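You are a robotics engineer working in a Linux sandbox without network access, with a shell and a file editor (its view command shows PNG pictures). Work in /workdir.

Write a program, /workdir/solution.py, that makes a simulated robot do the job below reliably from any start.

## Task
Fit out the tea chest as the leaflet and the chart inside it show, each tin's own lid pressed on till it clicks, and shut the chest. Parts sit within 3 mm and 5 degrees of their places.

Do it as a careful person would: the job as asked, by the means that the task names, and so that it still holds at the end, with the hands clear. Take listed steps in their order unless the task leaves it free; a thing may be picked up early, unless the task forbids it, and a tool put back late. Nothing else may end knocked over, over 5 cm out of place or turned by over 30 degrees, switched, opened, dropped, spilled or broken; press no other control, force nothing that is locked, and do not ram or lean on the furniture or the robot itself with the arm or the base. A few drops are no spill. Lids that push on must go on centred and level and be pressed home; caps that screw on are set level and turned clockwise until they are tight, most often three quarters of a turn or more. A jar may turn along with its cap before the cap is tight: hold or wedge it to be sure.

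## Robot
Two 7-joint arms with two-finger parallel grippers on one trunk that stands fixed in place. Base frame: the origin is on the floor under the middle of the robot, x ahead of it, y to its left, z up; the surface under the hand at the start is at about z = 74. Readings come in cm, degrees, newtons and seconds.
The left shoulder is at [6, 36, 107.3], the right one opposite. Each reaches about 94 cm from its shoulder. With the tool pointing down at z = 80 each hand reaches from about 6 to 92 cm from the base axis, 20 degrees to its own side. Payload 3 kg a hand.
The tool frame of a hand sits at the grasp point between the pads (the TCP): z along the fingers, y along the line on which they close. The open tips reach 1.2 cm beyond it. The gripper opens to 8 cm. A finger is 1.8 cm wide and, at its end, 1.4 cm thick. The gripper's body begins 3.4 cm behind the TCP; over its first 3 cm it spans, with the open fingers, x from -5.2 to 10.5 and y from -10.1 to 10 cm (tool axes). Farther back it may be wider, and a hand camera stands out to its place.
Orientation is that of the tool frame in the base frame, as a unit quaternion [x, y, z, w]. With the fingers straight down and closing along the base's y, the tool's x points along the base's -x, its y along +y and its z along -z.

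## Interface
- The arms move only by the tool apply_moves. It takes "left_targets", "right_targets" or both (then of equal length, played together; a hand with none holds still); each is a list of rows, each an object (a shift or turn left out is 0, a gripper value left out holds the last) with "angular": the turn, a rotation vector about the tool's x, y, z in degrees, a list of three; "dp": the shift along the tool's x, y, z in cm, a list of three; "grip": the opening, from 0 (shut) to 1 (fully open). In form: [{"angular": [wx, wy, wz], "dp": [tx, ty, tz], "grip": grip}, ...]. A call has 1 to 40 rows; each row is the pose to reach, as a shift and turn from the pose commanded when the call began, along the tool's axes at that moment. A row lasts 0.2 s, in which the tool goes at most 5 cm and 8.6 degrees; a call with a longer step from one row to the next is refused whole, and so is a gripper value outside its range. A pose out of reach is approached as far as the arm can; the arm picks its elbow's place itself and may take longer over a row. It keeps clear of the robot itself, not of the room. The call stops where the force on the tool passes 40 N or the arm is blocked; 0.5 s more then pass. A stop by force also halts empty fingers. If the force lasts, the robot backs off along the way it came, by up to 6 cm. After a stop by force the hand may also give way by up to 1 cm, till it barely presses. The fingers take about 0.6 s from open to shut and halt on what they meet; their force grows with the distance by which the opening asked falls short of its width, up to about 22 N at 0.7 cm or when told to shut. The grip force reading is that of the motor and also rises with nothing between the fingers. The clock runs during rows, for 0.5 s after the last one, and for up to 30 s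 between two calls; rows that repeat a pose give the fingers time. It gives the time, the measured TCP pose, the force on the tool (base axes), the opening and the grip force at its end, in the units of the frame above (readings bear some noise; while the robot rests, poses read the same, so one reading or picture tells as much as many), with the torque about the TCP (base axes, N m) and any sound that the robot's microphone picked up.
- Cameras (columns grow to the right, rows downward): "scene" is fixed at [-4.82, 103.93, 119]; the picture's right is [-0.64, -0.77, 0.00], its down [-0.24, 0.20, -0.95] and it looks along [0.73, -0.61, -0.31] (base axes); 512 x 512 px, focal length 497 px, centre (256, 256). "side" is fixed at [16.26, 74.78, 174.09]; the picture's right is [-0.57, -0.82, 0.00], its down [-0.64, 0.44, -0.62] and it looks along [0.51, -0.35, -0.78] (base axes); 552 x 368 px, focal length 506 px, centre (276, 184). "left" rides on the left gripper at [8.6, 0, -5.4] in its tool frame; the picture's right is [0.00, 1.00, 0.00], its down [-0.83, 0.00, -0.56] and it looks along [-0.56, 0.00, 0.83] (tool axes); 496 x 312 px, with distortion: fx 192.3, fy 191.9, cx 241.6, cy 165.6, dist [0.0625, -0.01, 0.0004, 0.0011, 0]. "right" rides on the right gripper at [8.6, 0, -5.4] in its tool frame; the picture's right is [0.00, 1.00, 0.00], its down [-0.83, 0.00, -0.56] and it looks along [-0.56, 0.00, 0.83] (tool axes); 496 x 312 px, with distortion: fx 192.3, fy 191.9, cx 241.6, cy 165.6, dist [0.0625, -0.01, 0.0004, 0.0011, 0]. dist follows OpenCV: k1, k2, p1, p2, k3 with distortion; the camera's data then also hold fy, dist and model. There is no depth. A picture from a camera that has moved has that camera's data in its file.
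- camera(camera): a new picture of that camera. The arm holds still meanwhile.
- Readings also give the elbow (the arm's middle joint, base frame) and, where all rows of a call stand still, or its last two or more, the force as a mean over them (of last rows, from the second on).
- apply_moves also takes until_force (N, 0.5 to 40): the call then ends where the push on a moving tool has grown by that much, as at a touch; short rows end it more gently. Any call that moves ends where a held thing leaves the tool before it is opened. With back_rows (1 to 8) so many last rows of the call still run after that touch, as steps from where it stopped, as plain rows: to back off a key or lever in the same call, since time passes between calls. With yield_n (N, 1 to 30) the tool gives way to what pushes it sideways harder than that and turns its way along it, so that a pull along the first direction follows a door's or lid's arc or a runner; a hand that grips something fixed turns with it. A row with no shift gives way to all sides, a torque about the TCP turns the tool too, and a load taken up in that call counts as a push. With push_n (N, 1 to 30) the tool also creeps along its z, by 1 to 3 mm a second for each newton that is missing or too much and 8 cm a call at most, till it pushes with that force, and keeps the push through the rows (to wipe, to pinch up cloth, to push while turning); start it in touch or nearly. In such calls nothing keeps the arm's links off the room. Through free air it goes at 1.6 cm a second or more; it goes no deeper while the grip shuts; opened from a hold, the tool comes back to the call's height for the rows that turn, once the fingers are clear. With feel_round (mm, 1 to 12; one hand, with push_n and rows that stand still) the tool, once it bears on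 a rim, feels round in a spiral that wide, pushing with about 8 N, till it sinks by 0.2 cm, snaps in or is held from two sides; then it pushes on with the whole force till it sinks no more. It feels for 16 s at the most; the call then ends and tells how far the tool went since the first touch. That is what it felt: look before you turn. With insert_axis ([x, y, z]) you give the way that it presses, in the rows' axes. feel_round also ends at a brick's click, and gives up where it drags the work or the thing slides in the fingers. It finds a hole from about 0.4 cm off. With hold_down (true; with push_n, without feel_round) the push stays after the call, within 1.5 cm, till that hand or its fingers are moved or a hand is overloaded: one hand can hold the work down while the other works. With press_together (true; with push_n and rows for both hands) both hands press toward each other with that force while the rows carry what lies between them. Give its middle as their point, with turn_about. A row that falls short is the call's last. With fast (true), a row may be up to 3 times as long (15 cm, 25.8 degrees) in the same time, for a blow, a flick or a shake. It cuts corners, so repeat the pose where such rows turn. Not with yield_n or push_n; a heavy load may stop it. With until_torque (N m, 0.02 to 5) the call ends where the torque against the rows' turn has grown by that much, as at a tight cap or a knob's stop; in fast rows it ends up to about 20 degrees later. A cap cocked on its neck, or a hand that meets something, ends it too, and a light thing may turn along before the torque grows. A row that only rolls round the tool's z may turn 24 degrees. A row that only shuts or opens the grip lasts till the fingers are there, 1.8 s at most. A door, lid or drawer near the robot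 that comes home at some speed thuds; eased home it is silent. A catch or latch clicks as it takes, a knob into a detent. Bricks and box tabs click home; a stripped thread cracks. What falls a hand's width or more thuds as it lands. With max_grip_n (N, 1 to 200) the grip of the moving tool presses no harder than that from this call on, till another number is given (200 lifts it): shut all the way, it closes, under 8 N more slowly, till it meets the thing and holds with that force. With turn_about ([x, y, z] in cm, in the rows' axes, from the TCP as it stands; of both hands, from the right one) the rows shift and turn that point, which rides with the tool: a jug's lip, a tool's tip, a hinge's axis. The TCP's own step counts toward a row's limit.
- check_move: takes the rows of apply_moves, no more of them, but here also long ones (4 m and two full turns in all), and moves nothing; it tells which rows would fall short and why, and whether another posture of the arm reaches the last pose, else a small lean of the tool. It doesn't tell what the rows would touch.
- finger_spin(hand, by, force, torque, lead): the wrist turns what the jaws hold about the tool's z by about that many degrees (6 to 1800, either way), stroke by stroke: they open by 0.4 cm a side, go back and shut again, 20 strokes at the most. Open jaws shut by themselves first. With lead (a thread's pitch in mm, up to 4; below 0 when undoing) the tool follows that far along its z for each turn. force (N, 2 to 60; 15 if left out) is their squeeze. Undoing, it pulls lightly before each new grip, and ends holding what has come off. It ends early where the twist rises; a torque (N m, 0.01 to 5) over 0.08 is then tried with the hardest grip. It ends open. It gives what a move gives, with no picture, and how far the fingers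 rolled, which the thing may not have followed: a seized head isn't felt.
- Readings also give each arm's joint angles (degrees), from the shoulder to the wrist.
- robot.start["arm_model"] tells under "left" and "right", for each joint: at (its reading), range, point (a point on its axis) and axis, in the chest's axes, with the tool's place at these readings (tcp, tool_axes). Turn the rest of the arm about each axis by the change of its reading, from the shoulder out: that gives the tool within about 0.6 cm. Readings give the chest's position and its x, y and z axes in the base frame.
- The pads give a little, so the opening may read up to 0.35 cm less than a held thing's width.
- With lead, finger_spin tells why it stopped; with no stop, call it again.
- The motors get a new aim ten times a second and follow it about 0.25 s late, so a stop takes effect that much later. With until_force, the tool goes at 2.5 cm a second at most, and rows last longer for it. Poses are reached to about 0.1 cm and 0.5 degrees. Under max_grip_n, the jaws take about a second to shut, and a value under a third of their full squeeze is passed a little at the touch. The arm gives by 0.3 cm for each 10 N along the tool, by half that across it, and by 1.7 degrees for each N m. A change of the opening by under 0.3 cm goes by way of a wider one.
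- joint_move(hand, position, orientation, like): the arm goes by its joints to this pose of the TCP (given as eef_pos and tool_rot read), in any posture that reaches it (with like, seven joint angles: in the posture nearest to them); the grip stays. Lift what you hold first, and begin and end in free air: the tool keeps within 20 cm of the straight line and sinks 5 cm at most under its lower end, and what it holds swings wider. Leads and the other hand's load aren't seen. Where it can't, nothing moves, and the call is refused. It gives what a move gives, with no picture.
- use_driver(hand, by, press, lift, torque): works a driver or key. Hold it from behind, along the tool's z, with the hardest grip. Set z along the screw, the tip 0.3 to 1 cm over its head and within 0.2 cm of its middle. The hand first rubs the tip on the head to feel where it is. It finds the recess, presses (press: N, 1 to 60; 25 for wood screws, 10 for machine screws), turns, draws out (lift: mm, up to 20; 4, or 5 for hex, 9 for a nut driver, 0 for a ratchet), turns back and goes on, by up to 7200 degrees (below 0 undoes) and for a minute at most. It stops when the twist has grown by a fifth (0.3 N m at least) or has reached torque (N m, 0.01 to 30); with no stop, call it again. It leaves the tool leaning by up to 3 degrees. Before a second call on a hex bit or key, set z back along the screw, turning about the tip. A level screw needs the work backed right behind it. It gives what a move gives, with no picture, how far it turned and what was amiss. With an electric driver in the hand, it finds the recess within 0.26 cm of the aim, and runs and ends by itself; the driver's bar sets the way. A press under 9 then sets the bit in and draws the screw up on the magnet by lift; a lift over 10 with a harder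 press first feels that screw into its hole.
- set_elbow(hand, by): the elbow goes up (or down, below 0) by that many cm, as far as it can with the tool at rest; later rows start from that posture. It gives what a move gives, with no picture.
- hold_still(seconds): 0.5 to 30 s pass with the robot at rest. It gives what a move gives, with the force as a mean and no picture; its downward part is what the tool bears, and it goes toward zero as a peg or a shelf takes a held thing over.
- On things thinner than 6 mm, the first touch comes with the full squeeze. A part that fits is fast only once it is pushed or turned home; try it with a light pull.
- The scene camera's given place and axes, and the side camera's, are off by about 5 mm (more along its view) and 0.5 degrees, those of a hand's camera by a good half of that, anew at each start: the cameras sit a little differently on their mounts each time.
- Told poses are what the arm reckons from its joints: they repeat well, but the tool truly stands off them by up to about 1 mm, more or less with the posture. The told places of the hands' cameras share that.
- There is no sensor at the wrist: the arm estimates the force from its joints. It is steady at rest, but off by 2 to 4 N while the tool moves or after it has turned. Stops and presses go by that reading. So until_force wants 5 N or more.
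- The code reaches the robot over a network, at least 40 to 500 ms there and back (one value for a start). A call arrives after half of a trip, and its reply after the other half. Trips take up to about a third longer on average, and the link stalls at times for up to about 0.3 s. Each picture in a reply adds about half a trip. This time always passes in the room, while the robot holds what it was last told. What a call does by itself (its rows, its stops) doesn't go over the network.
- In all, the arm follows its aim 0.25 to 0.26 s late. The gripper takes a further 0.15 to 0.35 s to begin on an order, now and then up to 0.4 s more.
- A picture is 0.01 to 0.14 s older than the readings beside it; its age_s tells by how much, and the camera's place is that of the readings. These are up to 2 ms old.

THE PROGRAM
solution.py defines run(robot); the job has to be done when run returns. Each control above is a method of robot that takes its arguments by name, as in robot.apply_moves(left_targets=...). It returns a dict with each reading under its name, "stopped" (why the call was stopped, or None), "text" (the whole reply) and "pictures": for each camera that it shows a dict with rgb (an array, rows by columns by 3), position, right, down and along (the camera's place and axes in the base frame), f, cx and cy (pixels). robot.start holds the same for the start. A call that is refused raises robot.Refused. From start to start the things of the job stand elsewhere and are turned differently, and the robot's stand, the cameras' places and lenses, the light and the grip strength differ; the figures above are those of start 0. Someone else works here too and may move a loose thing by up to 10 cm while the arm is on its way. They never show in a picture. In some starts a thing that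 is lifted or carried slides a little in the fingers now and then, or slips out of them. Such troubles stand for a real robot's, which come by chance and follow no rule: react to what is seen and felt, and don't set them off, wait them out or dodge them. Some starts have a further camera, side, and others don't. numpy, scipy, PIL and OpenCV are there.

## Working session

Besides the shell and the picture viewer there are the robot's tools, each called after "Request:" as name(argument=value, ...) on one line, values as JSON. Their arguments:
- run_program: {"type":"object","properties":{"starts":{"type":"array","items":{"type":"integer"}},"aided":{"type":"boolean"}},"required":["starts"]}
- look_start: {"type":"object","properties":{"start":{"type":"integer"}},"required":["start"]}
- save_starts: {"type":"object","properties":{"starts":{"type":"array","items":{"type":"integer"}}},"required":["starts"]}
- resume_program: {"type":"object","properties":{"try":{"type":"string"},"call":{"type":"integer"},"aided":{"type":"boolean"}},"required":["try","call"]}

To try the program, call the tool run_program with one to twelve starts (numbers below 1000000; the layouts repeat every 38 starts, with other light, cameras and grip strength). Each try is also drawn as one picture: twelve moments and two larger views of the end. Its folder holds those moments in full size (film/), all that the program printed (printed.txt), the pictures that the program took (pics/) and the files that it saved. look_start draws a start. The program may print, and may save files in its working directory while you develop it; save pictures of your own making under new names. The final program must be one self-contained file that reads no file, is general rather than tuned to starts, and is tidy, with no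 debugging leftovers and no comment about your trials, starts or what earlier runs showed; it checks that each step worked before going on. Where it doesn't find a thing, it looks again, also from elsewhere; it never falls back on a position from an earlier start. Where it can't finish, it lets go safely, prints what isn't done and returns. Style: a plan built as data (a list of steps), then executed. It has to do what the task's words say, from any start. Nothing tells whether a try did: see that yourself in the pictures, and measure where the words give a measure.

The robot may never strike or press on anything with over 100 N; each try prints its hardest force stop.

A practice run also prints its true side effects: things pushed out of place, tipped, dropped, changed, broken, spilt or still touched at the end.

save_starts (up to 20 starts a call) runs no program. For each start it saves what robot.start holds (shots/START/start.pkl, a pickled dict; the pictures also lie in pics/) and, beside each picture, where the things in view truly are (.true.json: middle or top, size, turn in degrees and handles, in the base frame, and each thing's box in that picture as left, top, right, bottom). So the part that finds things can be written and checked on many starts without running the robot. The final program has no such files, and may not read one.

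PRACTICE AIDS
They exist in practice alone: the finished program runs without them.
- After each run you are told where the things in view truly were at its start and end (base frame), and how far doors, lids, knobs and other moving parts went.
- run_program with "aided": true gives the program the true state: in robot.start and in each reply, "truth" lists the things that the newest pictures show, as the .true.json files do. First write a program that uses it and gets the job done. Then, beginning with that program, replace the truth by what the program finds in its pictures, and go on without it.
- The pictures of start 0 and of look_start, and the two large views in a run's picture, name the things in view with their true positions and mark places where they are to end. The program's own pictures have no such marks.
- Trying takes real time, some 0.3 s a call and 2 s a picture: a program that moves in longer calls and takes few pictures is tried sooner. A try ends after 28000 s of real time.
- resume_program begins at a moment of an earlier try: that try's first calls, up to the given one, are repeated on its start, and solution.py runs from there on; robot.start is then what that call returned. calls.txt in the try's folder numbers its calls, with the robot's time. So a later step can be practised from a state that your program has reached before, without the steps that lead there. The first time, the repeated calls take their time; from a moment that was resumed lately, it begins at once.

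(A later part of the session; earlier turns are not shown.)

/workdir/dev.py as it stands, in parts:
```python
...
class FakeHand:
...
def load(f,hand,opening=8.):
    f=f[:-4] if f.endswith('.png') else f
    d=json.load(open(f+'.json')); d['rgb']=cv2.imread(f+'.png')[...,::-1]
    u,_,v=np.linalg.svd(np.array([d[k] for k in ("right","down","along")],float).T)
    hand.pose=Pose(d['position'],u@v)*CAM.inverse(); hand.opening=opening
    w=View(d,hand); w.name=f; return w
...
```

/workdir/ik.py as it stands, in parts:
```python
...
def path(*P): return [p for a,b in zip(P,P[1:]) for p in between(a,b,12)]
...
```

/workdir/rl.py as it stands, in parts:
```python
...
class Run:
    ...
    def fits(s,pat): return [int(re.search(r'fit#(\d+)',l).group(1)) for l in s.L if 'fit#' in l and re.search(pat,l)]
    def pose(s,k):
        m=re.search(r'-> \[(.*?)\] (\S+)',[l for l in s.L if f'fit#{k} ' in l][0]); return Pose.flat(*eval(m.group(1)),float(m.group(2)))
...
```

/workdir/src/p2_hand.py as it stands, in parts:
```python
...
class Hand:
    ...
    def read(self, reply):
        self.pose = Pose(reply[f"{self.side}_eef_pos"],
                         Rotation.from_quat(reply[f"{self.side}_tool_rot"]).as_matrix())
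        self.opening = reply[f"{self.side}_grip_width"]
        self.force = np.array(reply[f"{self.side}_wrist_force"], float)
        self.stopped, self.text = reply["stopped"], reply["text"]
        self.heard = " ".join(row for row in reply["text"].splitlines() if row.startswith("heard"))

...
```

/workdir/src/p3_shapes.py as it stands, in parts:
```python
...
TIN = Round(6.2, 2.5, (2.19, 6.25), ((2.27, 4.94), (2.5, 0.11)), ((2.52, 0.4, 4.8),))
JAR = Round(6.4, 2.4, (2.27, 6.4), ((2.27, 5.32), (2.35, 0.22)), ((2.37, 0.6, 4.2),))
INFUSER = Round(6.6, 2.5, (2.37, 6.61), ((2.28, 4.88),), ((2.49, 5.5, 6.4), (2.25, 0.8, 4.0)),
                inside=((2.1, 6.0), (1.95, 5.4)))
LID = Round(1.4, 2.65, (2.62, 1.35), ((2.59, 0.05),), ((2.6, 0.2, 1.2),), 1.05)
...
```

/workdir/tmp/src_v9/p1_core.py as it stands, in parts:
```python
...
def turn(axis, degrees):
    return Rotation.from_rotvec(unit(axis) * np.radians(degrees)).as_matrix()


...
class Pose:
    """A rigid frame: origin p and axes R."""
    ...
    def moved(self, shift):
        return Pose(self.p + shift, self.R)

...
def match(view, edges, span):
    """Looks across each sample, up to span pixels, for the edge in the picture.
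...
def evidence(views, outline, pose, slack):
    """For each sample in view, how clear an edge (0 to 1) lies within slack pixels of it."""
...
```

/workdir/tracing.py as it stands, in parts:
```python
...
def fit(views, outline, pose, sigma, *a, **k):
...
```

```bash
cd /workdir; cat src/p1_core.py
```

```text
"""Fits out the tea chest: dividers, then tins, honey jar and infuser by the chart, then the lids, and shuts it.

The left hand does the work. It finds each thing by fitting the thing's outline to the pictures of its camera.
The right hand draws the parts tray into reach, lends its camera, and helps to turn over what has fallen.
PLAN, at the end, lists the steps. A step that goes wrong is tried again after a fresh look at the table.
Lengths are in cm and angles in degrees.
"""
import copy
import functools
import itertools
from dataclasses import dataclass

import cv2
import numpy as np
from scipy.ndimage import uniform_filter
from scipy.optimize import linear_sum_assignment
from scipy.spatial.transform import Rotation

X, Y, Z = np.eye(3)


# ------------------------------------------------------------------ geometry

def unit(v):
    v = np.asarray(v, float)
    return v / np.linalg.norm(v, axis=-1, keepdims=True)


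def turn(axis, degrees):
    return Rotation.from_rotvec(unit(axis) * np.radians(degrees)).as_matrix()


def wrap(degrees, period=360.0):
    return (degrees + period / 2) % period - period / 2


class Pose:
    """A rigid frame: origin p and axes R."""

    def __init__(self, p=(0, 0, 0), R=np.eye(3)):
        self.p, self.R = np.array(p, float), R

    @staticmethod
    def flat(x, y, z, yaw=0.0):
        return Pose((x, y, z), turn(Z, yaw))

    def __call__(self, points):
        return np.asarray(points, float) @ self.R.T + self.p

    def __mul__(self, other):
        return Pose(self(other.p), self.R @ other.R)

    def inverse(self):
        return Pose(-self.R.T @ self.p, self.R.T)

    def moved(self, shift):
        return Pose(self.p + shift, self.R)

    def nudged(self, step):
        """Shifted (cm) and turned (degrees) along and about its own axes."""
        return self * Pose(step[:3], Rotation.from_rotvec(step[3:], degrees=True).as_matrix())

    def spin(self):
        return Rotation.from_matrix(self.R).as_rotvec(degrees=True)

    @property
    def yaw(self):
        return np.degrees(np.arctan2(self.R[1, 0], self.R[0, 0]))

    @property
    def heading(self):
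        """The yaw of a tool pose, as tool() takes it."""
        return np.degrees(np.arctan2(-self.R[0, 1] - self.R[1, 0], self.R[1, 1] - self.R[0, 0]))

    @property
    def tilt(self):
        return np.degrees(np.arccos(np.clip(self.R[2, 2], -1, 1)))


def tool(point, yaw=0.0, pitch=0.0):
    """Fingers down and camera towards the robot, then turned by yaw.
    A positive pitch points the fingers away from the camera's side."""
    return Pose(point, turn(Z, yaw) @ np.diag([-1.0, 1.0, -1.0]) @ turn(Y, -pitch))


def between(start, end, step):
    """Poses along the straight way, at most step cm and twice as many degrees apart."""
    way = start.inverse() * end
    n = int(max(np.linalg.norm(way.p) / step, np.linalg.norm(way.spin()) / (2 * step))) + 1
    return [start.nudged(np.r_[way.p, way.spin()] * (i + 1) / n) for i in range(n)]


def corners(low, high):
    return np.array([[x, y, z] for x in (low[0], high[0]) for y in (low[1], high[1])
                     for z in (low[2], high[2])], float)


# ------------------------------------------------------------------- pictures

class Relief:
    """The heights of some solids, each a frame and a shape, as a map of the table."""

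    def __init__(self, solids):
        self.heights = np.zeros((600, 600), np.float32)
        for points in sorted((frame(shape.points()) for frame, shape in solids), key=lambda points: points[:, 2].max()):
            cv2.fillConvexPoly(self.heights, cv2.convexHull(self.cells(points)), points[:, 2].max())

    def cells(self, points):
        return np.clip(np.round((points[..., :2] + (0, 50)) * 4), 0, 599).astype(np.int32)

    def clearance(self, points):
        cells = self.cells(points)
        return points[..., 2] - self.heights[cells[..., 1], cells[..., 0]]


class View:
    """A hand camera's picture with its lens and the state of the hand."""

    def __init__(self, picture, hand):
        self.hand, self.tool, self.opening = hand, hand.pose, hand.opening
        self.rgb = np.asarray(picture["rgb"], np.float32)
        self.smooth = cv2.GaussianBlur(self.rgb, (0, 0), 0.7)
        u, _, v = np.linalg.svd(np.array([picture[k] for k in ("right", "down", "along")], float).T)
        self.told = Pose(picture["position"], u @ v)
        self.focal = np.array([picture["f"], picture.get("fy", picture["f"])])
        self.centre = np.array([picture["cx"], picture["cy"]]) - 0.5
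        self.dist = np.array(picture.get("dist", np.zeros(5)), float)
        self.free, self.relief = self.without_fingers(), None

    @property
    def camera(self):
        return self.told * self.hand.mount

    def project(self, points):
        q = self.camera.inverse()(points)
        depth = np.maximum(q[..., 2], 0.05)
        x, y = np.clip(q[..., 0] / depth, -1.8, 1.8), np.clip(q[..., 1] / depth, -1.8, 1.8)
        k1, k2, p1, p2, k3 = self.dist
        r2 = x * x + y * y
        gain = 1 + r2 * (k1 + r2 * (k2 + r2 * k3))
        bent = np.stack([x * gain + 2 * p1 * x * y + p2 * (r2 + 2 * x * x),
                         y * gain + p1 * (r2 + 2 * y * y) + 2 * p2 * x * y], -1)
        return bent * self.focal + self.centre

    def blot(self, mask, points):
        cv2.fillConvexPoly(mask, cv2.convexHull(np.round(self.project(points)).astype(np.int32)), 0)

    def without(self, points):
        """The same view with the body round these points left out."""
        view = copy.copy(self)
        view.free = np.ones_like(self.free)
        self.blot(view.free, points)
        view.free = cv2.erode(view.free, np.ones((7, 7), np.uint8)) * self.free
        return view

    def beyond(self, solids):
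        """The same view without the edges of these solids, each a frame and a shape, and what they hide."""
        view = copy.copy(self)
        view.relief, view.free = Relief(solids), self.free.copy()
        edges = np.vstack([placed(shape.outline(frame.inverse()(self.camera.p)), frame) for frame, shape in solids])
        edges = edges[view.sees(edges[:, :3])]
        for ends in np.round(view.project(edges[:, None, :3] + edges[:, None, 3:6] * [[-0.25], [0.25]])).astype(int):
            cv2.line(view.free, *ends.tolist(), 0, 3)
        return view

    def without_fingers(self):
        mask = np.ones(self.rgb.shape[:2], np.uint8)
        for side in (-1, 1):
            for low, high in (((-1, -0.1, -0.8), (1, 1.5, 1.3)), ((-1.1, 0.6, -1.7), (1.1, 2.2, -0.5)),
                              ((-1.2, 1.0, -3.4), (1.2, 2.8, -1.5))):
                self.blot(mask, self.tool((corners(low, high) + Y * self.opening / 2) * (1, side, 1)))
        mask[[0, -1]], mask[:, [0, -1]] = 0, 0
        return cv2.erode(mask, np.ones((5, 5), np.uint8))

    def sample(self, image, pixels):
        """Values of an image of this view at an array of pixels; zero outside."""
        flat = pixels.reshape(-1, 2).astype(np.float32)
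        padded = np.concatenate([flat, np.zeros((1024 - len(flat) % 1024, 2), np.float32)])
        values = cv2.remap(image, padded.reshape(-1, 1024, 2), None, cv2.INTER_LINEAR)
        return values.reshape(len(padded), -1)[:len(flat)].reshape(pixels.shape[:-1] + image.shape[2:])

    def sees(self, points):
        seen = self.sample(self.free, self.project(points)) > 0
        if self.relief:
            sight = unit(self.camera.p - points)[..., None, :] * np.arange(1, 9, 0.5)[:, None]
            seen &= self.relief.clearance(points[..., None, :] + sight).min(-1) > 0
        return seen

    def colours(self, points):
        """The colours at those of the points that are in view."""
        return self.sample(self.smooth, self.project(points))[self.sees(points)]


# ------------------------------------------------ fitting outlines to pictures

def line(start, end, bright, signed=True, step=0.4):
    """Edge samples, one a row: place, tangent, way to the brighter side, whether that is known."""
    start, end = np.asarray(start, float), np.asarray(end, float)
    n = max(2, int(np.linalg.norm(end - start) / step))
    places = start + np.outer((np.arange(n) + 0.5) / n, end - start)
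    return np.hstack([places, np.tile([*unit(end - start), *bright, signed], (n, 1))])


def ring(centre, radius, outward, signed=True, n=40):
    """Samples of a level circle; outward is 1 where it is brighter outside, -1 where inside."""
    a = np.arange(n) * 2 * np.pi / n
    out = np.stack([np.cos(a), np.sin(a), 0 * a], 1)
    return np.hstack([centre + radius * out, np.cross(Z, out), outward * out, np.full((n, 1), signed)])


def placed(edges, pose):
    return np.hstack([pose(edges[:, :3]), edges[:, 3:6] @ pose.R.T, edges[:, 6:9] @ pose.R.T, edges[:, 9:]])


def unsigned(edges):
    return np.hstack([edges[:, :9], 0 * edges[:, 9:]])


def box_edges(low, high, eye):
    """Yields start, end and the two faces' normals, each with whether it faces the eye."""
    bounds = np.array([low, high], float)
    for along in range(3):
        i, j = (k for k in range(3) if k != along)
        for a in (0, 1):
            for b in (0, 1):
                ends = bounds.copy()
                ends[:, i], ends[:, j] = bounds[a, i], bounds[b, j]
                normals = np.eye(3)[i] * (2 * a - 1), np.eye(3)[j] * (2 * b - 1)
                yield ends[0], ends[1], [(n, n @ unit(eye - ends.mean(0))) for n in normals]


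@dataclass
class Fit:
    pose: Pose
    seen: int       # number of the samples in view
    count: int      # number of those that lie on an edge

    @property
    def support(self):
        return self.count / max(self.seen, 1)


def match(view, edges, span):
    """Looks across each sample, up to span pixels, for the edge in the picture.
    Gives the samples in view, the pixels found, the way across, and how strong the edge is."""
    edges = edges[view.sees(edges[:, :3])]
    if not len(edges):
        return edges, np.zeros((0, 2)), np.zeros((0, 2)), np.zeros(0)
    at = view.project(edges[:, :3])
    along = unit(view.project(edges[:, :3] + 0.02 * edges[:, 3:6]) - at + 1e-9)
    across = along[:, ::-1] * (1, -1)
    brighter = view.project(edges[:, :3] + 0.02 * edges[:, 6:9]) - at
    across *= np.where(np.sum(across * brighter, 1) < 0, -1, 1)[:, None]
    steps = np.arange(-span - 1.5, span + 1.6, 0.5)
    grid = (at[:, None, None] + steps[:, None, None] * across[:, None, None]
            + np.array([-1.0, 0, 1])[:, None] * along[:, None, None])
    profile = view.sample(view.smooth, grid).mean(2).reshape(len(at), len(steps), -1)
    slope, steps = (profile[:, 4:] - profile[:, :-4]) / 2, steps[2:-2]
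    strength = np.where(edges[:, 9:] > 0, slope.mean(2), np.sqrt((slope ** 2).mean(2)))
    left, mid, right = strength[:, :-2], strength[:, 1:-1], strength[:, 2:]
    peaks = np.where((mid >= left) & (mid > right), mid, 0)
    best = np.argmax(peaks / (1 + (steps[1:-1] / span) ** 2), 1)
    row = np.arange(len(at)), best
    shift = 0.25 * (right[row] - left[row]) / np.maximum(2 * mid[row] - left[row] - right[row], 1e-6)
    found = at + (steps[1:-1][best] + np.clip(shift, -0.5, 0.5))[:, None] * across
    return edges, found, across, peaks[row] * view.sample(view.free, found)


MIN_EDGE = 1.6


def fit(views, outline, pose, sigma, spans=(5, 3, 2, 2), calibrate=False):
    """Moves pose until outline(eye) lies on the edges in the views. sigma tells how far the pose
    may be off along and about its axes. With calibrate, the camera's mount is fitted along."""
    hand, sigma = views[0].hand, np.array([*sigma, *(MOUNT_SIGMA if calibrate else [0] * 6)], float)
    free, first, mount = sigma > 0, pose, hand.mount
    x = np.zeros(np.count_nonzero(sigma))

    def apply(x):
        step = np.zeros(12)
        step[free] = x * sigma[free]
        hand.mount = mount.nudged(step[6:])
        return first.nudged(step[:6])

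    def misses(x):
        now = apply(x)
        return np.concatenate([np.sum((view.project(now(places)) - found) * across, 1)
                               for view, places, found, across in pairs])

    for span in spans:
        pairs, seen, back = [], 0, pose.inverse()
        for view in views:
            edges, found, across, strength = match(view, placed(outline(back(view.camera.p)), pose), span)
            ok = strength > MIN_EDGE
            pairs.append((view, back(edges[ok, :3]), found[ok], across[ok]))
            seen += len(edges)
        for _ in range(4):
            miss = misses(x)
            slopes = np.stack([misses(x + 1e-3 * e) - miss for e in np.eye(len(x))], 1) / 1e-3
            weighted = slopes.T / (1 + (miss / (0.22 * span)) ** 2) ** 2
            x = x - np.linalg.solve(weighted @ slopes + np.eye(len(x)), weighted @ miss + x)
        pose = apply(x)
    return Fit(pose, seen, np.count_nonzero(np.abs(misses(x)) < 1.0))


def evidence(views, outline, pose, slack):
    """For each sample in view, how clear an edge (0 to 1) lies within slack pixels of it."""
    hits = []
    for view in views:
        edges, found, _, strength = match(view, placed(outline(pose.inverse()(view.camera.p)), pose), int(slack) + 1)
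        hits += list(strength * (np.linalg.norm(found - view.project(edges[:, :3]), axis=1) < slack))
    return np.tanh(np.array(hits) / 5)


MOUNT_SIGMA = (0.5, 0.5, 0.7, 0.5, 0.5, 0.5)
```

```bash
cd /workdir; python sf.py 035_start16 2 2 f171 f190 f194 f235 && cp tmp/a.png tmp/b.png; python sf.py 035_start14 2 2 f218; sed -n 1,140p src/p3_shapes.py | head -5; grep -n "class Round" -A75 src/p3_shapes.py
```

```text
# ------------------------------------------------------- searching the table

AREA = np.array([[40.0, -35.0], [100.0, 85.0]])
DENSITY = 3     # grid points per cm

154:class Round:
155-    """A turned thing; its frame lies in the middle of its foot."""
156-    height: float
157-    radius: float
158-    top: tuple          # radius and height of the top's edge
159-    rings: tuple        # the same for the edges that show on the near side
160-    walls: tuple        # radius, lower and upper end of its straight parts
161-    hollow: float = 0   # how deep it is hollow underneath
162-    inside: tuple = ()  # radius and height of the edges that show through its open top
163-
164-    def gap(self, points):
165-        return np.maximum(np.hypot(points[..., 0], points[..., 1]) - self.radius,
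166-                          np.abs(points[..., 2] - self.height / 2) - self.height / 2)
167-
168-    def points(self, hidden=0.0):
169-        return np.vstack([ring(Z * z, self.radius, 1, n=16)[:, :3] for z in (hidden, self.height)])
170-
171-    def core(self):
172-        return np.vstack([ring(Z * z, self.radius - 0.7, 1, n=8)[:, :3] for z in (0.7, self.height - 0.7)])
173-
174-    def template(self):
175-        return np.vstack([ring(Z * z, r, 1, n=24) for r, z in (self.top, *self.rings)])
176-
177-    def attitudes(self):
178-        """How it may come to rest, either way up."""
179-        return [np.eye(3)] + [turn(Z, yaw) @ turn(Y, tilt) for yaw in range(0, 180, 15)
180-                              for tilt in (-60, -35, -15, 15, 35, 60, 90)]
181-
182-    def grips(self):
183-        """Across its width from any side: at its top from over that, otherwise at or near its foot."""
184-        bite, ways = min(self.height - 1.65, 0.8), list(itertools.product(range(0, 360, 15), range(-180, 180, 15)))
185-        poses = [tool(Z * (self.height - bite if abs(pitch) <= 30 else bite), yaw, pitch) for yaw, pitch in ways]
186-        poses += [tool(Z * z, yaw, pitch) * Pose(Z * -0.7) for z in (0.9, 2.2) for yaw, pitch in ways
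187-                  if 60 <= abs(pitch) <= 120 and z < self.height / 2]
188-        return [Grip(pose, 2 * self.radius) for pose in poses]
189-
190-    def marks(self, eye):
191-        """The edges that tell which way up it is."""
192-        edges = [ring(Z * z, r, 1, False) for r, z in self.inside if eye[2] > self.height]
193-        edges += [ring(Z * self.hollow, self.radius - 0.3, -1)] if self.hollow > 0 > eye[2] else []
194-        edges = np.vstack([np.zeros((0, 10)), *edges])
195-        return edges[unit(edges[:, :2]) @ eye[:2] < -0.4 * np.hypot(*eye[:2])]
196-
197-    def outline(self, eye, hidden=0.0):
198-        """The edges above the height hidden."""
199-        edges, reach = [], np.hypot(*eye[:2])
200-        for r, z in (self.top, *self.rings):
201-            samples = ring(Z * z, r, 1, False)
202-            in_full = eye[2] > z if z == self.top[1] else eye[2] < 0 and z < 0.3
203-            edges.append(samples[in_full | (samples[:, 6:8] @ eye[:2] > r + 0.15 * reach)])
204-        for r, low, high in self.walls:
205-            if reach > 1.5 * r:
206-                for side in (-1, 1):
207-                    out = turn(Z, side * np.degrees(np.arccos(r / reach))) @ unit(eye * (1, 1, 0))
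208-                    edges.append(line(r * out + Z * low, r * out + Z * high, out, False, step=0.3))
209-        edges = np.vstack(edges)
210-        return edges[edges[:, 2] >= hidden]
211-
212-
213-@dataclass(frozen=True)
214-class Plate:
215-    """A divider; its frame lies in the middle of its lower edge, with y along it."""
216-    length: float
217-    slots: tuple        # y and z of the middles of its slots
218-    offset: float       # how far from its middle it is gripped
219-    height: float = 4.0
220-    radius: float = 0.3
221-
222-    def bounds(self, hidden=0.0):
223-        return (-self.radius, -self.length / 2, hidden), (self.radius, self.length / 2, self.height)
224-
225-    def gap(self, points):
226-        return Box(*self.bounds()).gap(points)
227-
228-    def points(self):
229-        return block(*self.bounds(), 2.0)
```

View /workdir/tmp/b.png

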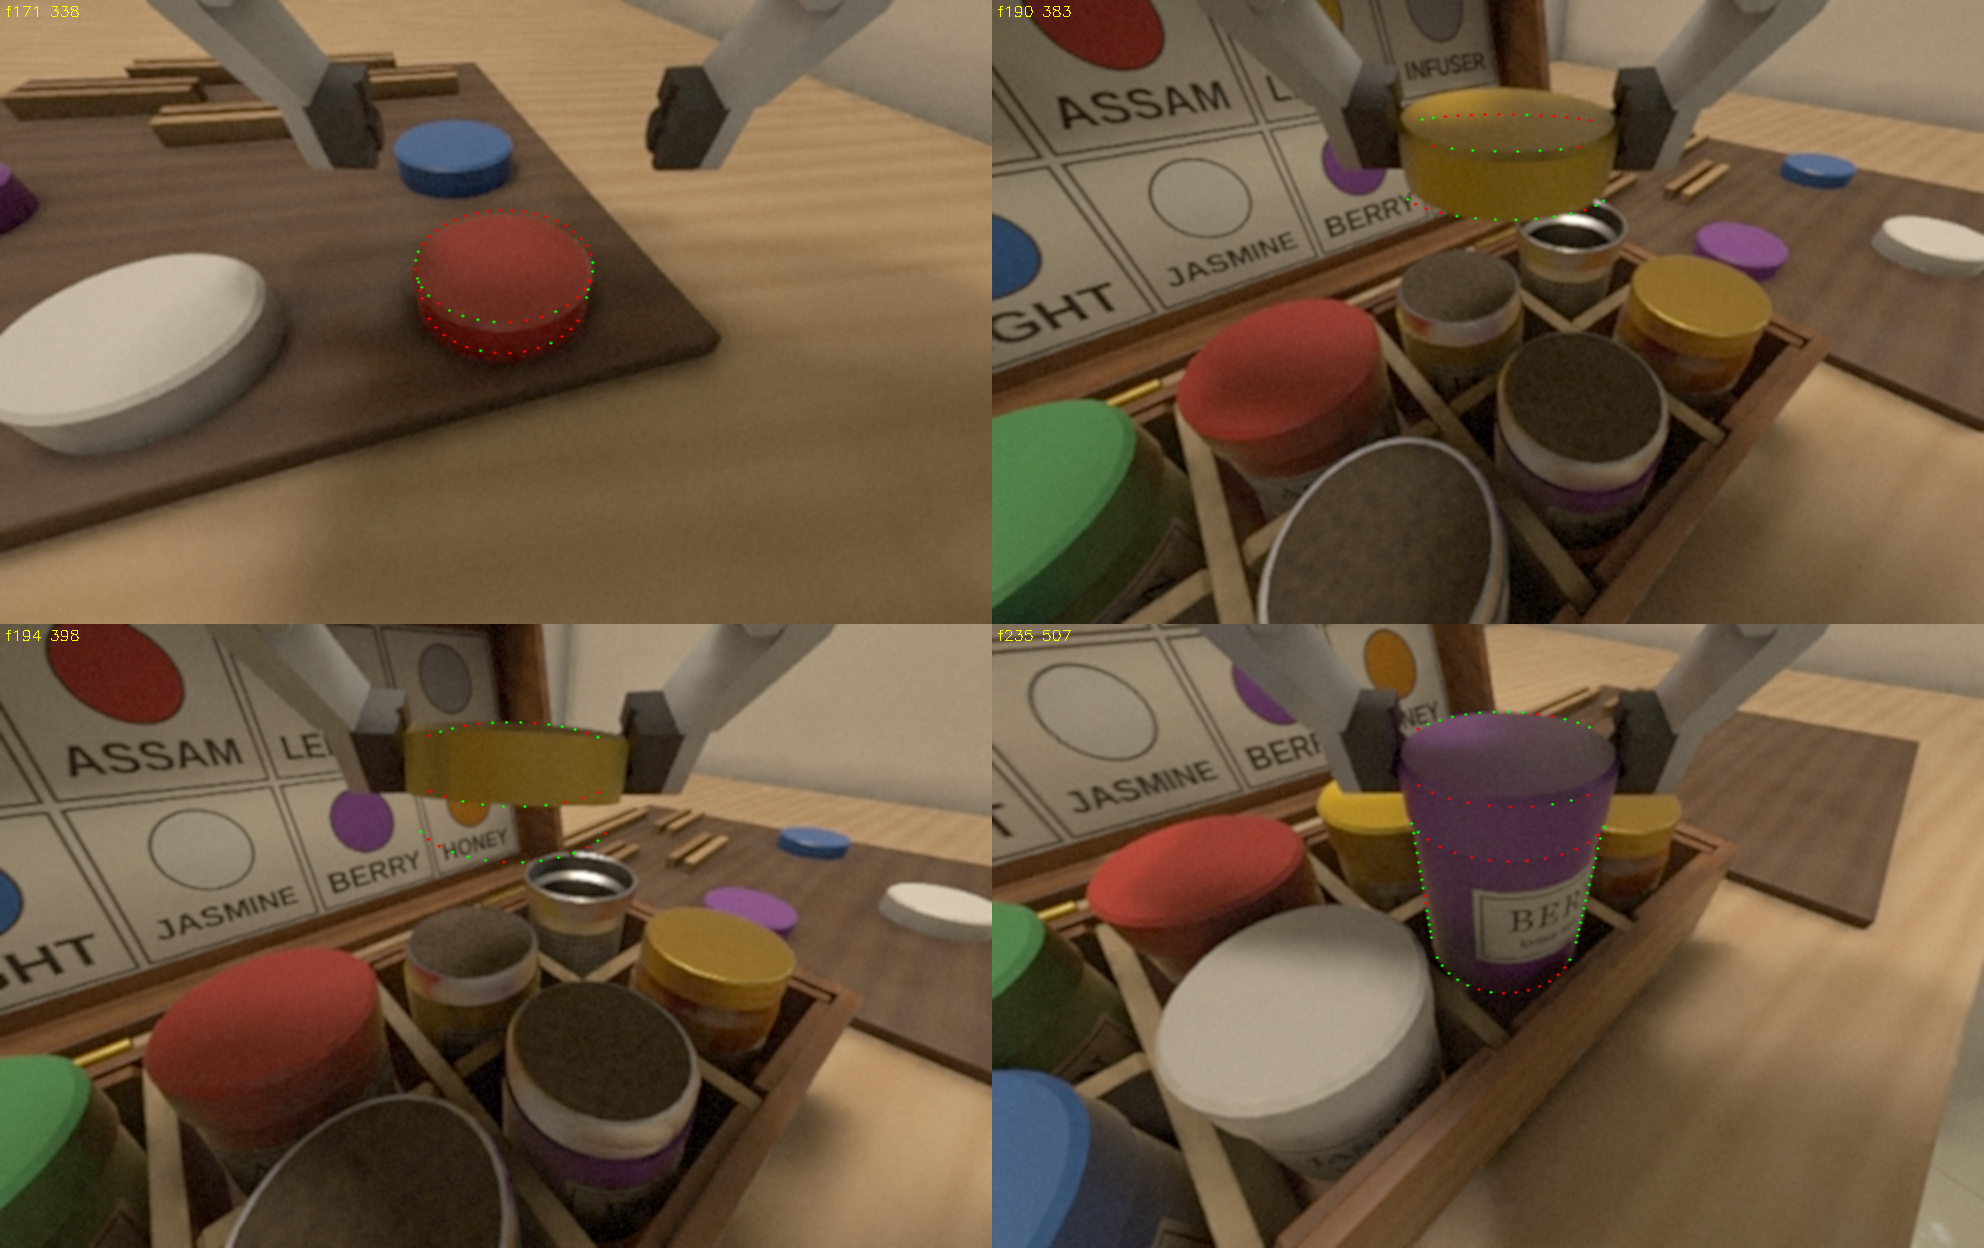

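```bash
cd /workdir; cat dev.py; cat mk.py; ls runs | tail -30; grep -n "^LID\|^TIN\|^SEALED\|^JAR\|^INFUSER" -A2 src/p3_shapes.py
```

```text
import json, glob, cv2, numpy as np, os, sys
from scipy.spatial.transform import Rotation
def build(parts=None):
    fs=parts or sorted(glob.glob('/workdir/src/p*.py'))
    return '\n\n'.join(open(f).read() for f in fs)
exec(build())
CAM=Pose((8.6,0,-5.4),np.array([[0,1,0],[-.8277,0,-.5612],[-.5612,0,.8277]]).T)
u,_,v=np.linalg.svd(CAM.R); CAM.R=u@v
class FakeHand:
    def __init__(s,m=None): s.mount=Pose().nudged(np.zeros(6) if m is None else np.array(m,float)); s.opening=8.
def load(f,hand,opening=8.):
    f=f[:-4] if f.endswith('.png') else f
    d=json.load(open(f+'.json')); d['rgb']=cv2.imread(f+'.png')[...,::-1]
    u,_,v=np.linalg.svd(np.array([d[k] for k in ("right","down","along")],float).T)
    hand.pose=Pose(d['position'],u@v)*CAM.inverse(); hand.opening=opening
    w=View(d,hand); w.name=f; return w
def draw(view,edges=None,s=3,span=None,image=None,pts=None,gamma=0.7,mask=False):
    im=cv2.resize(view.rgb[...,::-1],None,fx=s,fy=s,interpolation=cv2.INTER_CUBIC).clip(0,255)
    im=(255*(im/255.)**gamma).astype('uint8').copy()
    if mask: im[cv2.resize(view.free,None,fx=s,fy=s,interpolation=cv2.INTER_NEAREST)==0,2]=200
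    def dot(p,c): cv2.circle(im,tuple(int(round(16*((a+.5)*s-.5))) for a in p),14,c,-1,cv2.LINE_AA,4)
    if edges is not None and len(edges):
        if span:
            e,found,ac,ok=match(view,edges,span); ok=ok>MIN_EDGE
            at=view.project(e[:,:3])
            for p,q,k in zip(at,found,ok): dot(p,(0,255,0) if k and np.linalg.norm(p-q)<1 else (0,0,255))
        else:
            for p in view.project(edges[:,:3]): dot(p,(0,255,0))
    if pts is not None:
        for p in view.project(np.array(pts)).reshape(-1,2): dot(p,(255,255,0))
    im=cv2.rotate(im,cv2.ROTATE_180)
    cv2.putText(im,view.name.split('/')[-1],(5,16),0,0.5,(0,255,255),1)
    return im
def sheet(ims,cols,out='tmp/a.png'):
    ims=list(ims)
    H=max(i.shape[0] for i in ims); W=max(i.shape[1] for i in ims)
    ims=[cv2.copyMakeBorder(i,0,H-i.shape[0],0,W-i.shape[1],0) for i in ims]
    while len(ims)%cols: ims.append(np.zeros_like(ims[0]))
    cv2.imwrite(out,np.vstack([np.hstack(ims[i:i+cols]) for i in range(0,len(ims),cols)]))
def rect(view,o,u,v,ur,vr,ppc,step=1):
    import camlib
    a=np.arange(ur[0],ur[1],1/ppc); b=np.arange(vr[0],vr[1],1/ppc)
    P=np.array(o,float)+a[None,:,None]*np.array(u,float)+b[:,None,None]*np.array(v,float)
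    m=view.project(P).astype('float32')
    return camlib.grid(cv2.remap(view.rgb[...,::-1].copy(),m,None,cv2.INTER_CUBIC).clip(0,255).astype('uint8'),ur,vr,ppc,step)
# mk.py [final] [resume=TRY:STEP] [stop=STEP] [tail=FILE]
import glob,sys,pickle
o=dict(a.split('=') if '=' in a else (a,1) for a in sys.argv[1:])
s='\n\n'.join(open(f).read() for f in sorted(glob.glob('/workdir/src/p*.py')))
if 'final' not in o:
    r=None
    if 'resume' in o:
        t,i=o['resume'].split(':'); st=pickle.load(open(glob.glob(f'/workdir/runs/{t}/**/states.pkl',recursive=True)[0],'rb'))[int(i)]
        r=(int(i),pickle.dumps(st)); print('resume at call',st['call'])
    if 'tail' in o: s+='\n\n'+open(o['tail']).read()
    s+=f"\n\n_RESUME={r!r}\n_STOP={o.get('stop')}\n"+open('/workdir/tracing.py').read()
if 'final' in o: s=''.join(l for l in s.splitlines(True) if '_say(' not in l)
open('/workdir/solution.py','w').write(s); compile(s,'s','exec')
023_start13
023_start37
023_start6
023_start9
024_start9
025_start13
025_start6
025_start9
026_start37
026_start6
027_start6
027_start9
028_start13
028_start9
029_start9
030_start6
031_start13
032_start11
032_start12
032_start14
032_start16
032_start17
032_start18
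033_start14
033_start16
033_start20
033_start21
034_start14
035_start14
035_start16
289:TIN = Round(6.2, 2.5, (2.19, 6.25), ((2.27, 4.94), (2.5, 0.11)), ((2.52, 0.4, 4.8),))
290:JAR = Round(6.4, 2.4, (2.27, 6.4), ((2.27, 5.32), (2.35, 0.22)), ((2.37, 0.6, 4.2),))
291:INFUSER = Round(6.6, 2.5, (2.37, 6.61), ((2.28, 4.88),), ((2.49, 5.5, 6.4), (2.25, 0.8, 4.0)),
292-                inside=((2.1, 6.0), (1.95, 5.4)))
293:LID = Round(1.4, 2.65, (2.62, 1.35), ((2.59, 0.05),), ((2.6, 0.2, 1.2),), 1.05)
294:SEALED_TIN = Round(6.6, 2.65, (2.62, 6.55), ((2.59, 5.25), (2.5, 0.11)), ((2.6, 5.4, 6.4), (2.52, 0.4, 4.8)))
295-LONG = Plate(24.9, ((-CELL, 3.05), (0, 3.05), (CELL, 3.05)), 1.7)
296-SHORT = Plate(12.5, ((0, 0.95),), 2.0)
```

```bash
cd /workdir; cat tracing.py; cat > t40.py <<'EOF'
# collects held-lid cases and spot cases from runs
from dev import *
import pickle,re
def cases(prefixes):
    out=[]
    for run in sorted(r for p in prefixes for r in glob.glob(f'runs/{p}*')):
        if not os.path.exists(run+'/fits.pkl') or not os.path.exists(run+'/log.txt'): continue
        F=pickle.load(open(run+'/fits.pkl','rb')); L=open(run+'/log.txt').read().splitlines()
        fs=sorted(f for f in glob.glob(run+'/pics/*.png') if not os.path.basename(f).startswith('000'))
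        nums=[int(l.split()[0]) for l in L if l.split()[2:3]==['look']]
        if len(nums)>len(fs) or not nums: continue
        name=dict(zip(nums,fs[-len(nums):])); grip=None; step=''
        for i,l in enumerate(L):
            if l.startswith('==='): step=l.split(': ',1)[1]
            if l.startswith('   grip'): grip=[float(x) for x in l.split()[1:3]]
            m=re.match(r'\s+fit#(\d+) (\S+) \[(\d+)\] .*-> \[(.*?)\] (\S+) s(\S+) n(\d+)',l)
            if not m: continue
            n,side,op,mt,E=F[int(m[1])][0]
            out.append(dict(run=run,k=int(m[1]),who=m[2],f=name[n],op=op,mt=mt,E=E,grip=grip,step=step,p=np.array(eval(m[4])),yaw=float(m[5]),s=float(m[6]),n=int(m[7]),nxt=L[i+1] if i+1<len(L) else '',nxt2=L[i+2] if i+2<len(L) else ''))
    return out
if __name__=='__main__':
    C=cases(['018','019','020','021','022','032','035'])
    pickle.dump(C,open('tmp/cases.pkl','wb'))
    import collections
    print(collections.Counter((c['run'][5:8],c['who']) for c in C if 'check_load' in c['who'] or 'spot' in c['who']))
EOF
python t40.py
```

```text
# ---- development tracing (not part of the final program)
import time as _time, traceback as _tb, pickle as _pickle, sys as _sys
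_log = open("log.txt", "w"); _n = [0]; _job = []
def _say(*a): print(*a, file=_log, flush=True)
def _r(v, n=2): return np.round(np.asarray(v, float), n).tolist()
def _who(): return "<".join([f.name for f in _tb.extract_stack()[::-1][2:] if f.name not in ("play", "move", "run", "go") and f.name[0] not in "_<"][:3])
_play, _look, _fit, _init, _run0 = Hand.play, Hand.look, fit, Job.__init__, run
_known = ("left_", "right_", "chest ", "time_s", "left joints", "right joints")
def _p(self, rows, **o):
    _n[0] += 1; ok = _play(self, rows, **o); j = _job[0]
    extra = [l for l in self.text.split("\n") if l and not l.startswith(_known) and not l.startswith("stopped in")]
    el = [l for l in self.text.split("\n") if l.startswith(self.side + "_elbow")]
    loc = _r(j.chest.inverse()(self.pose.p)) if j.chest is not None else ""
    _say(f"{_n[0]:3d} {self.side[0]} {_who()} n{len(rows)} {o or ''} p{_r(self.pose.p,1)} c{loc} h{self.pose.heading:.0f} F{_r(self.force,1)} w{self.opening}",
         el[0][11:] if self.side == "right" and el else "", (self.stopped or "").replace("the force on the tool changed by as much as was asked; the commanded pose now lies on the row's line, as far along as the tool got", "F"), extra or "")
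    return ok
def _l(self):
    _n[0] += 1; v = _look(self); v.number = _n[0]; _say(f"{_n[0]:3d} {self.side[0]} look {_who()}"); return v
_fits = []
def fit(views, outline, pose, sigma, *a, **k):
    f = _fit(views, outline, pose, sigma, *a, **k); w = _who()
    if "recognise" not in w and "tried" not in w and "find_cover" not in w and not (w.startswith("centre") and f.support < 0.5) and not (w.startswith("best<check_load") and len(a[0]) > 2):
        d = pose.inverse() * f.pose
        _say(f"      fit#{len(_fits)} {w} {[v.number for v in views]} d{_r(d.p)} r{_r(d.spin(),1)} -> {_r(f.pose.p)} {f.pose.yaw:.1f} s{f.support:.2f} n{f.count}",
             f"mount {_r(views[0].hand.mount.p)} {_r(views[0].hand.mount.spin())}" if k.get("calibrate") else "")
        _fits.append([(v.number, v.hand.side, v.opening, _r([*v.hand.mount.p, *v.hand.mount.spin()], 4),
                       placed(outline(f.pose.inverse()(v.camera.p)), f.pose).astype("float32")) for v in views])
    return f
def _i(self, robot): _init(self, robot); _job.append(self)
Hand.play, Hand.look, Job.__init__ = _p, _l, _i
def _state(j):
    P = lambda p: None if p is None else (p.p, p.R)
    return dict(chest=P(j.chest), tray=P(j.tray), tray_home=P(j.tray_home), angle=j.angle, lm=P(j.left.mount), rm=P(j.right.mount),
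                chart={k: v.name for k, v in j.chart.items()}, things={k: (P(t.pose), t.fitted) for k, t in j.things.items()}, lost={k: P(t.lost_at) for k, t in j.things.items()}, call=_n[0])
def _restore(j, s):
    P = lambda p: None if p is None else Pose(p[0], np.array(p[1]))
    j.chest, j.tray, j.tray_home, j.angle, j.left.mount, j.right.mount = P(s["chest"]), P(s["tray"]), P(s["tray_home"]), s["angle"], P(s["lm"]), P(s["rm"])
    j.chart = {k: j.things[v] for k, v in s["chart"].items()}; _n[0] = s["call"]
    for k in [k for k in j.things if k not in s["things"]]: del j.things[k]; j.things[k.replace("lid", "tin")].shape = SEALED_TIN
    for k, (p, f) in s["things"].items(): j.things[k].pose, j.things[k].fitted, j.things[k].lost_at = P(p), f, (lambda l: P(l) if l is not None and len(l) == 2 else None)(s.get("lost", {}).get(k))
_states = {}
def _wrap(i, task, step):
    def _w(job, *a):
        if _RESUME and i < _RESUME[0]: return
        if _RESUME and i == _RESUME[0] and not _states: _restore(job, _pickle.loads(_RESUME[1]))
        if _STOP is not None and i >= _STOP: return
        _states.setdefault(i, _state(job)); _pickle.dump(_states, open("states.pkl", "wb"))
        _say(f"=== step {i} after call {_n[0]}: {task}"); t = _time.process_time()
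        try: return step(job, *a)
        except Setback as e: _say("!!! setback", e); raise
        finally:
            _say(f"    cpu {_time.process_time()-t:.1f}"); _pickle.dump(_fits, open("fits.pkl", "wb"))
            if i == 0: _say({k: v.name for k, v in job.chart.items()}); _say({k: None if t.pose is None else _r(t.pose.p, 1) for k, t in job.things.items()})
            if _sys.exc_info()[0] is None: _states[i + 1] = _state(job); _pickle.dump(_states, open("states.pkl", "wb"))
    return _w
PLAN = [(t, _wrap(i, t, s), a) for i, (t, s, a) in enumerate(PLAN)]

_locate = locate; _hunts = []
def locate(views, thing, spot):
    r = _locate(views, thing, spot); m = views[0].hand.mount
    _hunts.append(dict(name=thing.name, spot=spot, numbers=[v.number for v in views], state=_state(_job[0]), mount=_r([*m.p, *m.spin()], 4), found=(r[0].p, r[0].R, r[1])))
    _pickle.dump(_hunts, open("drops.pkl", "wb")); return r

Counter({('032', 'stand<spot<find_label'): 170, ('032', 'stand<spot<take_round'): 150, ('021', 'stand<spot<find_label'): 86, ('021', 'stand<spot<take_round'): 80, ('035', 'stand<spot<take_round'): 62, ('018', 'stand<spot<find_label'): 60, ('018', 'stand<spot<take_round'): 60, ('035', 'stand<spot<find_label'): 56, ('032', 'check_load<insert<fit_item'): 46, ('032', 'check_load<press_on<fit_lid'): 31, ('021', 'check_load<insert<fit_item'): 25, ('018', 'check_load<fit_item'): 16, ('035', 'best<check_load<insert'): 16, ('035', 'best<check_load<press_on'): 14, ('021', 'check_load<press_on<fit_lid'): 13, ('018', 'check_load<fit_lid'): 12, ('035', 'best<check_load<reseat'): 12})
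```

```bash
cd /workdir; cat > t41.py <<'EOF'
from dev import *
import pickle
C=pickle.load(open('tmp/cases.pkl','rb'))
S=[c for c in C if c['who'].startswith('stand<spot')]
S=[b for a,b in zip(S,S[1:]) if a['f']==b['f'] and b['k']==a['k']+1]
rng=np.random.default_rng(0); rows=[]
for c in S:
    top=c['E'][:,2].max()-c['p'][2]
    shape=min((LID,TIN,JAR,INFUSER),key=lambda s:abs(s.top[1]-top))
    v=load(c['f'],FakeHand(c['mt']),c['op']); pose=Pose(c['p'])
    def stand(g):
        loose=fit([v],shape.outline,g,(0.6,0.6,0.4,0,0,0),(5,3,2))
        return fit([v],shape.outline,Pose((*loose.pose.p[:2],pose.p[2])),(0.4,0.4,0,0,0,0),(3,2,1.5))
    ev=evidence([v],shape.outline,pose,2.0)
    neg=[]
    for d in (1.2,2.5,4):
        f=stand(pose.moved(turn(Z,rng.uniform(0,360))@X*d))
        if np.linalg.norm(f.pose.p-pose.p)>0.3:
            e=evidence([v],shape.outline,f.pose,2.0); neg.append((f.support,e.mean() if len(e) else 0,np.mean(e>0.3) if len(e) else 0))
    rows.append((shape is LID,c['s'],ev.mean(),np.mean(ev>0.3),neg,c['run'],c['k']))
for lid in (0,1):
    R=[r for r in rows if r[0]==lid]; print('lid',lid,len(R))
    for j,nm in enumerate(('support','evid','share')):
        pos=np.sort([r[1+j] for r in R]); neg=np.sort([n[j] for r in R for n in r[4]])
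        print(nm,'pos low',pos[:8].round(2),'med',np.median(pos).round(2),'| neg high',neg[-8:].round(2),'med',np.median(neg).round(2))
EOF
time python t41.py
```

```text
lid 0 288
support pos low [0.21 0.53 0.56 0.57 0.58 0.59 0.61 0.62] med 0.86 | neg high [0.41 0.41 0.42 0.42 0.44 0.44 0.44 0.47] med 0.19
evid pos low [0.25 0.65 0.67 0.67 0.68 0.69 0.69 0.69] med 0.83 | neg high [0.48 0.48 0.49 0.49 0.49 0.52 0.53 0.53] med 0.26
share pos low [0.33 0.77 0.79 0.8  0.8  0.81 0.81 0.81] med 0.97 | neg high [0.58 0.59 0.59 0.6  0.6  0.61 0.61 0.63] med 0.31
lid 1 74
support pos low [0.3  0.46 0.83 0.83 0.84 0.89 0.89 0.9 ] med 0.98 | neg high [0.3  0.3  0.3  0.3  0.32 0.36 0.38 0.39] med 0.15
evid pos low [0.41 0.58 0.62 0.64 0.64 0.65 0.65 0.66] med 0.78 | neg high [0.37 0.38 0.38 0.39 0.4  0.4  0.42 0.45] med 0.22
share pos low [0.56 0.72 0.87 0.9  0.93 0.93 0.95 0.95] med 1.0 | neg high [0.46 0.46 0.48 0.48 0.48 0.51 0.56 0.57] med 0.25
real	0m16.742s
user	0m16.096s
sys	0m0.283s
```

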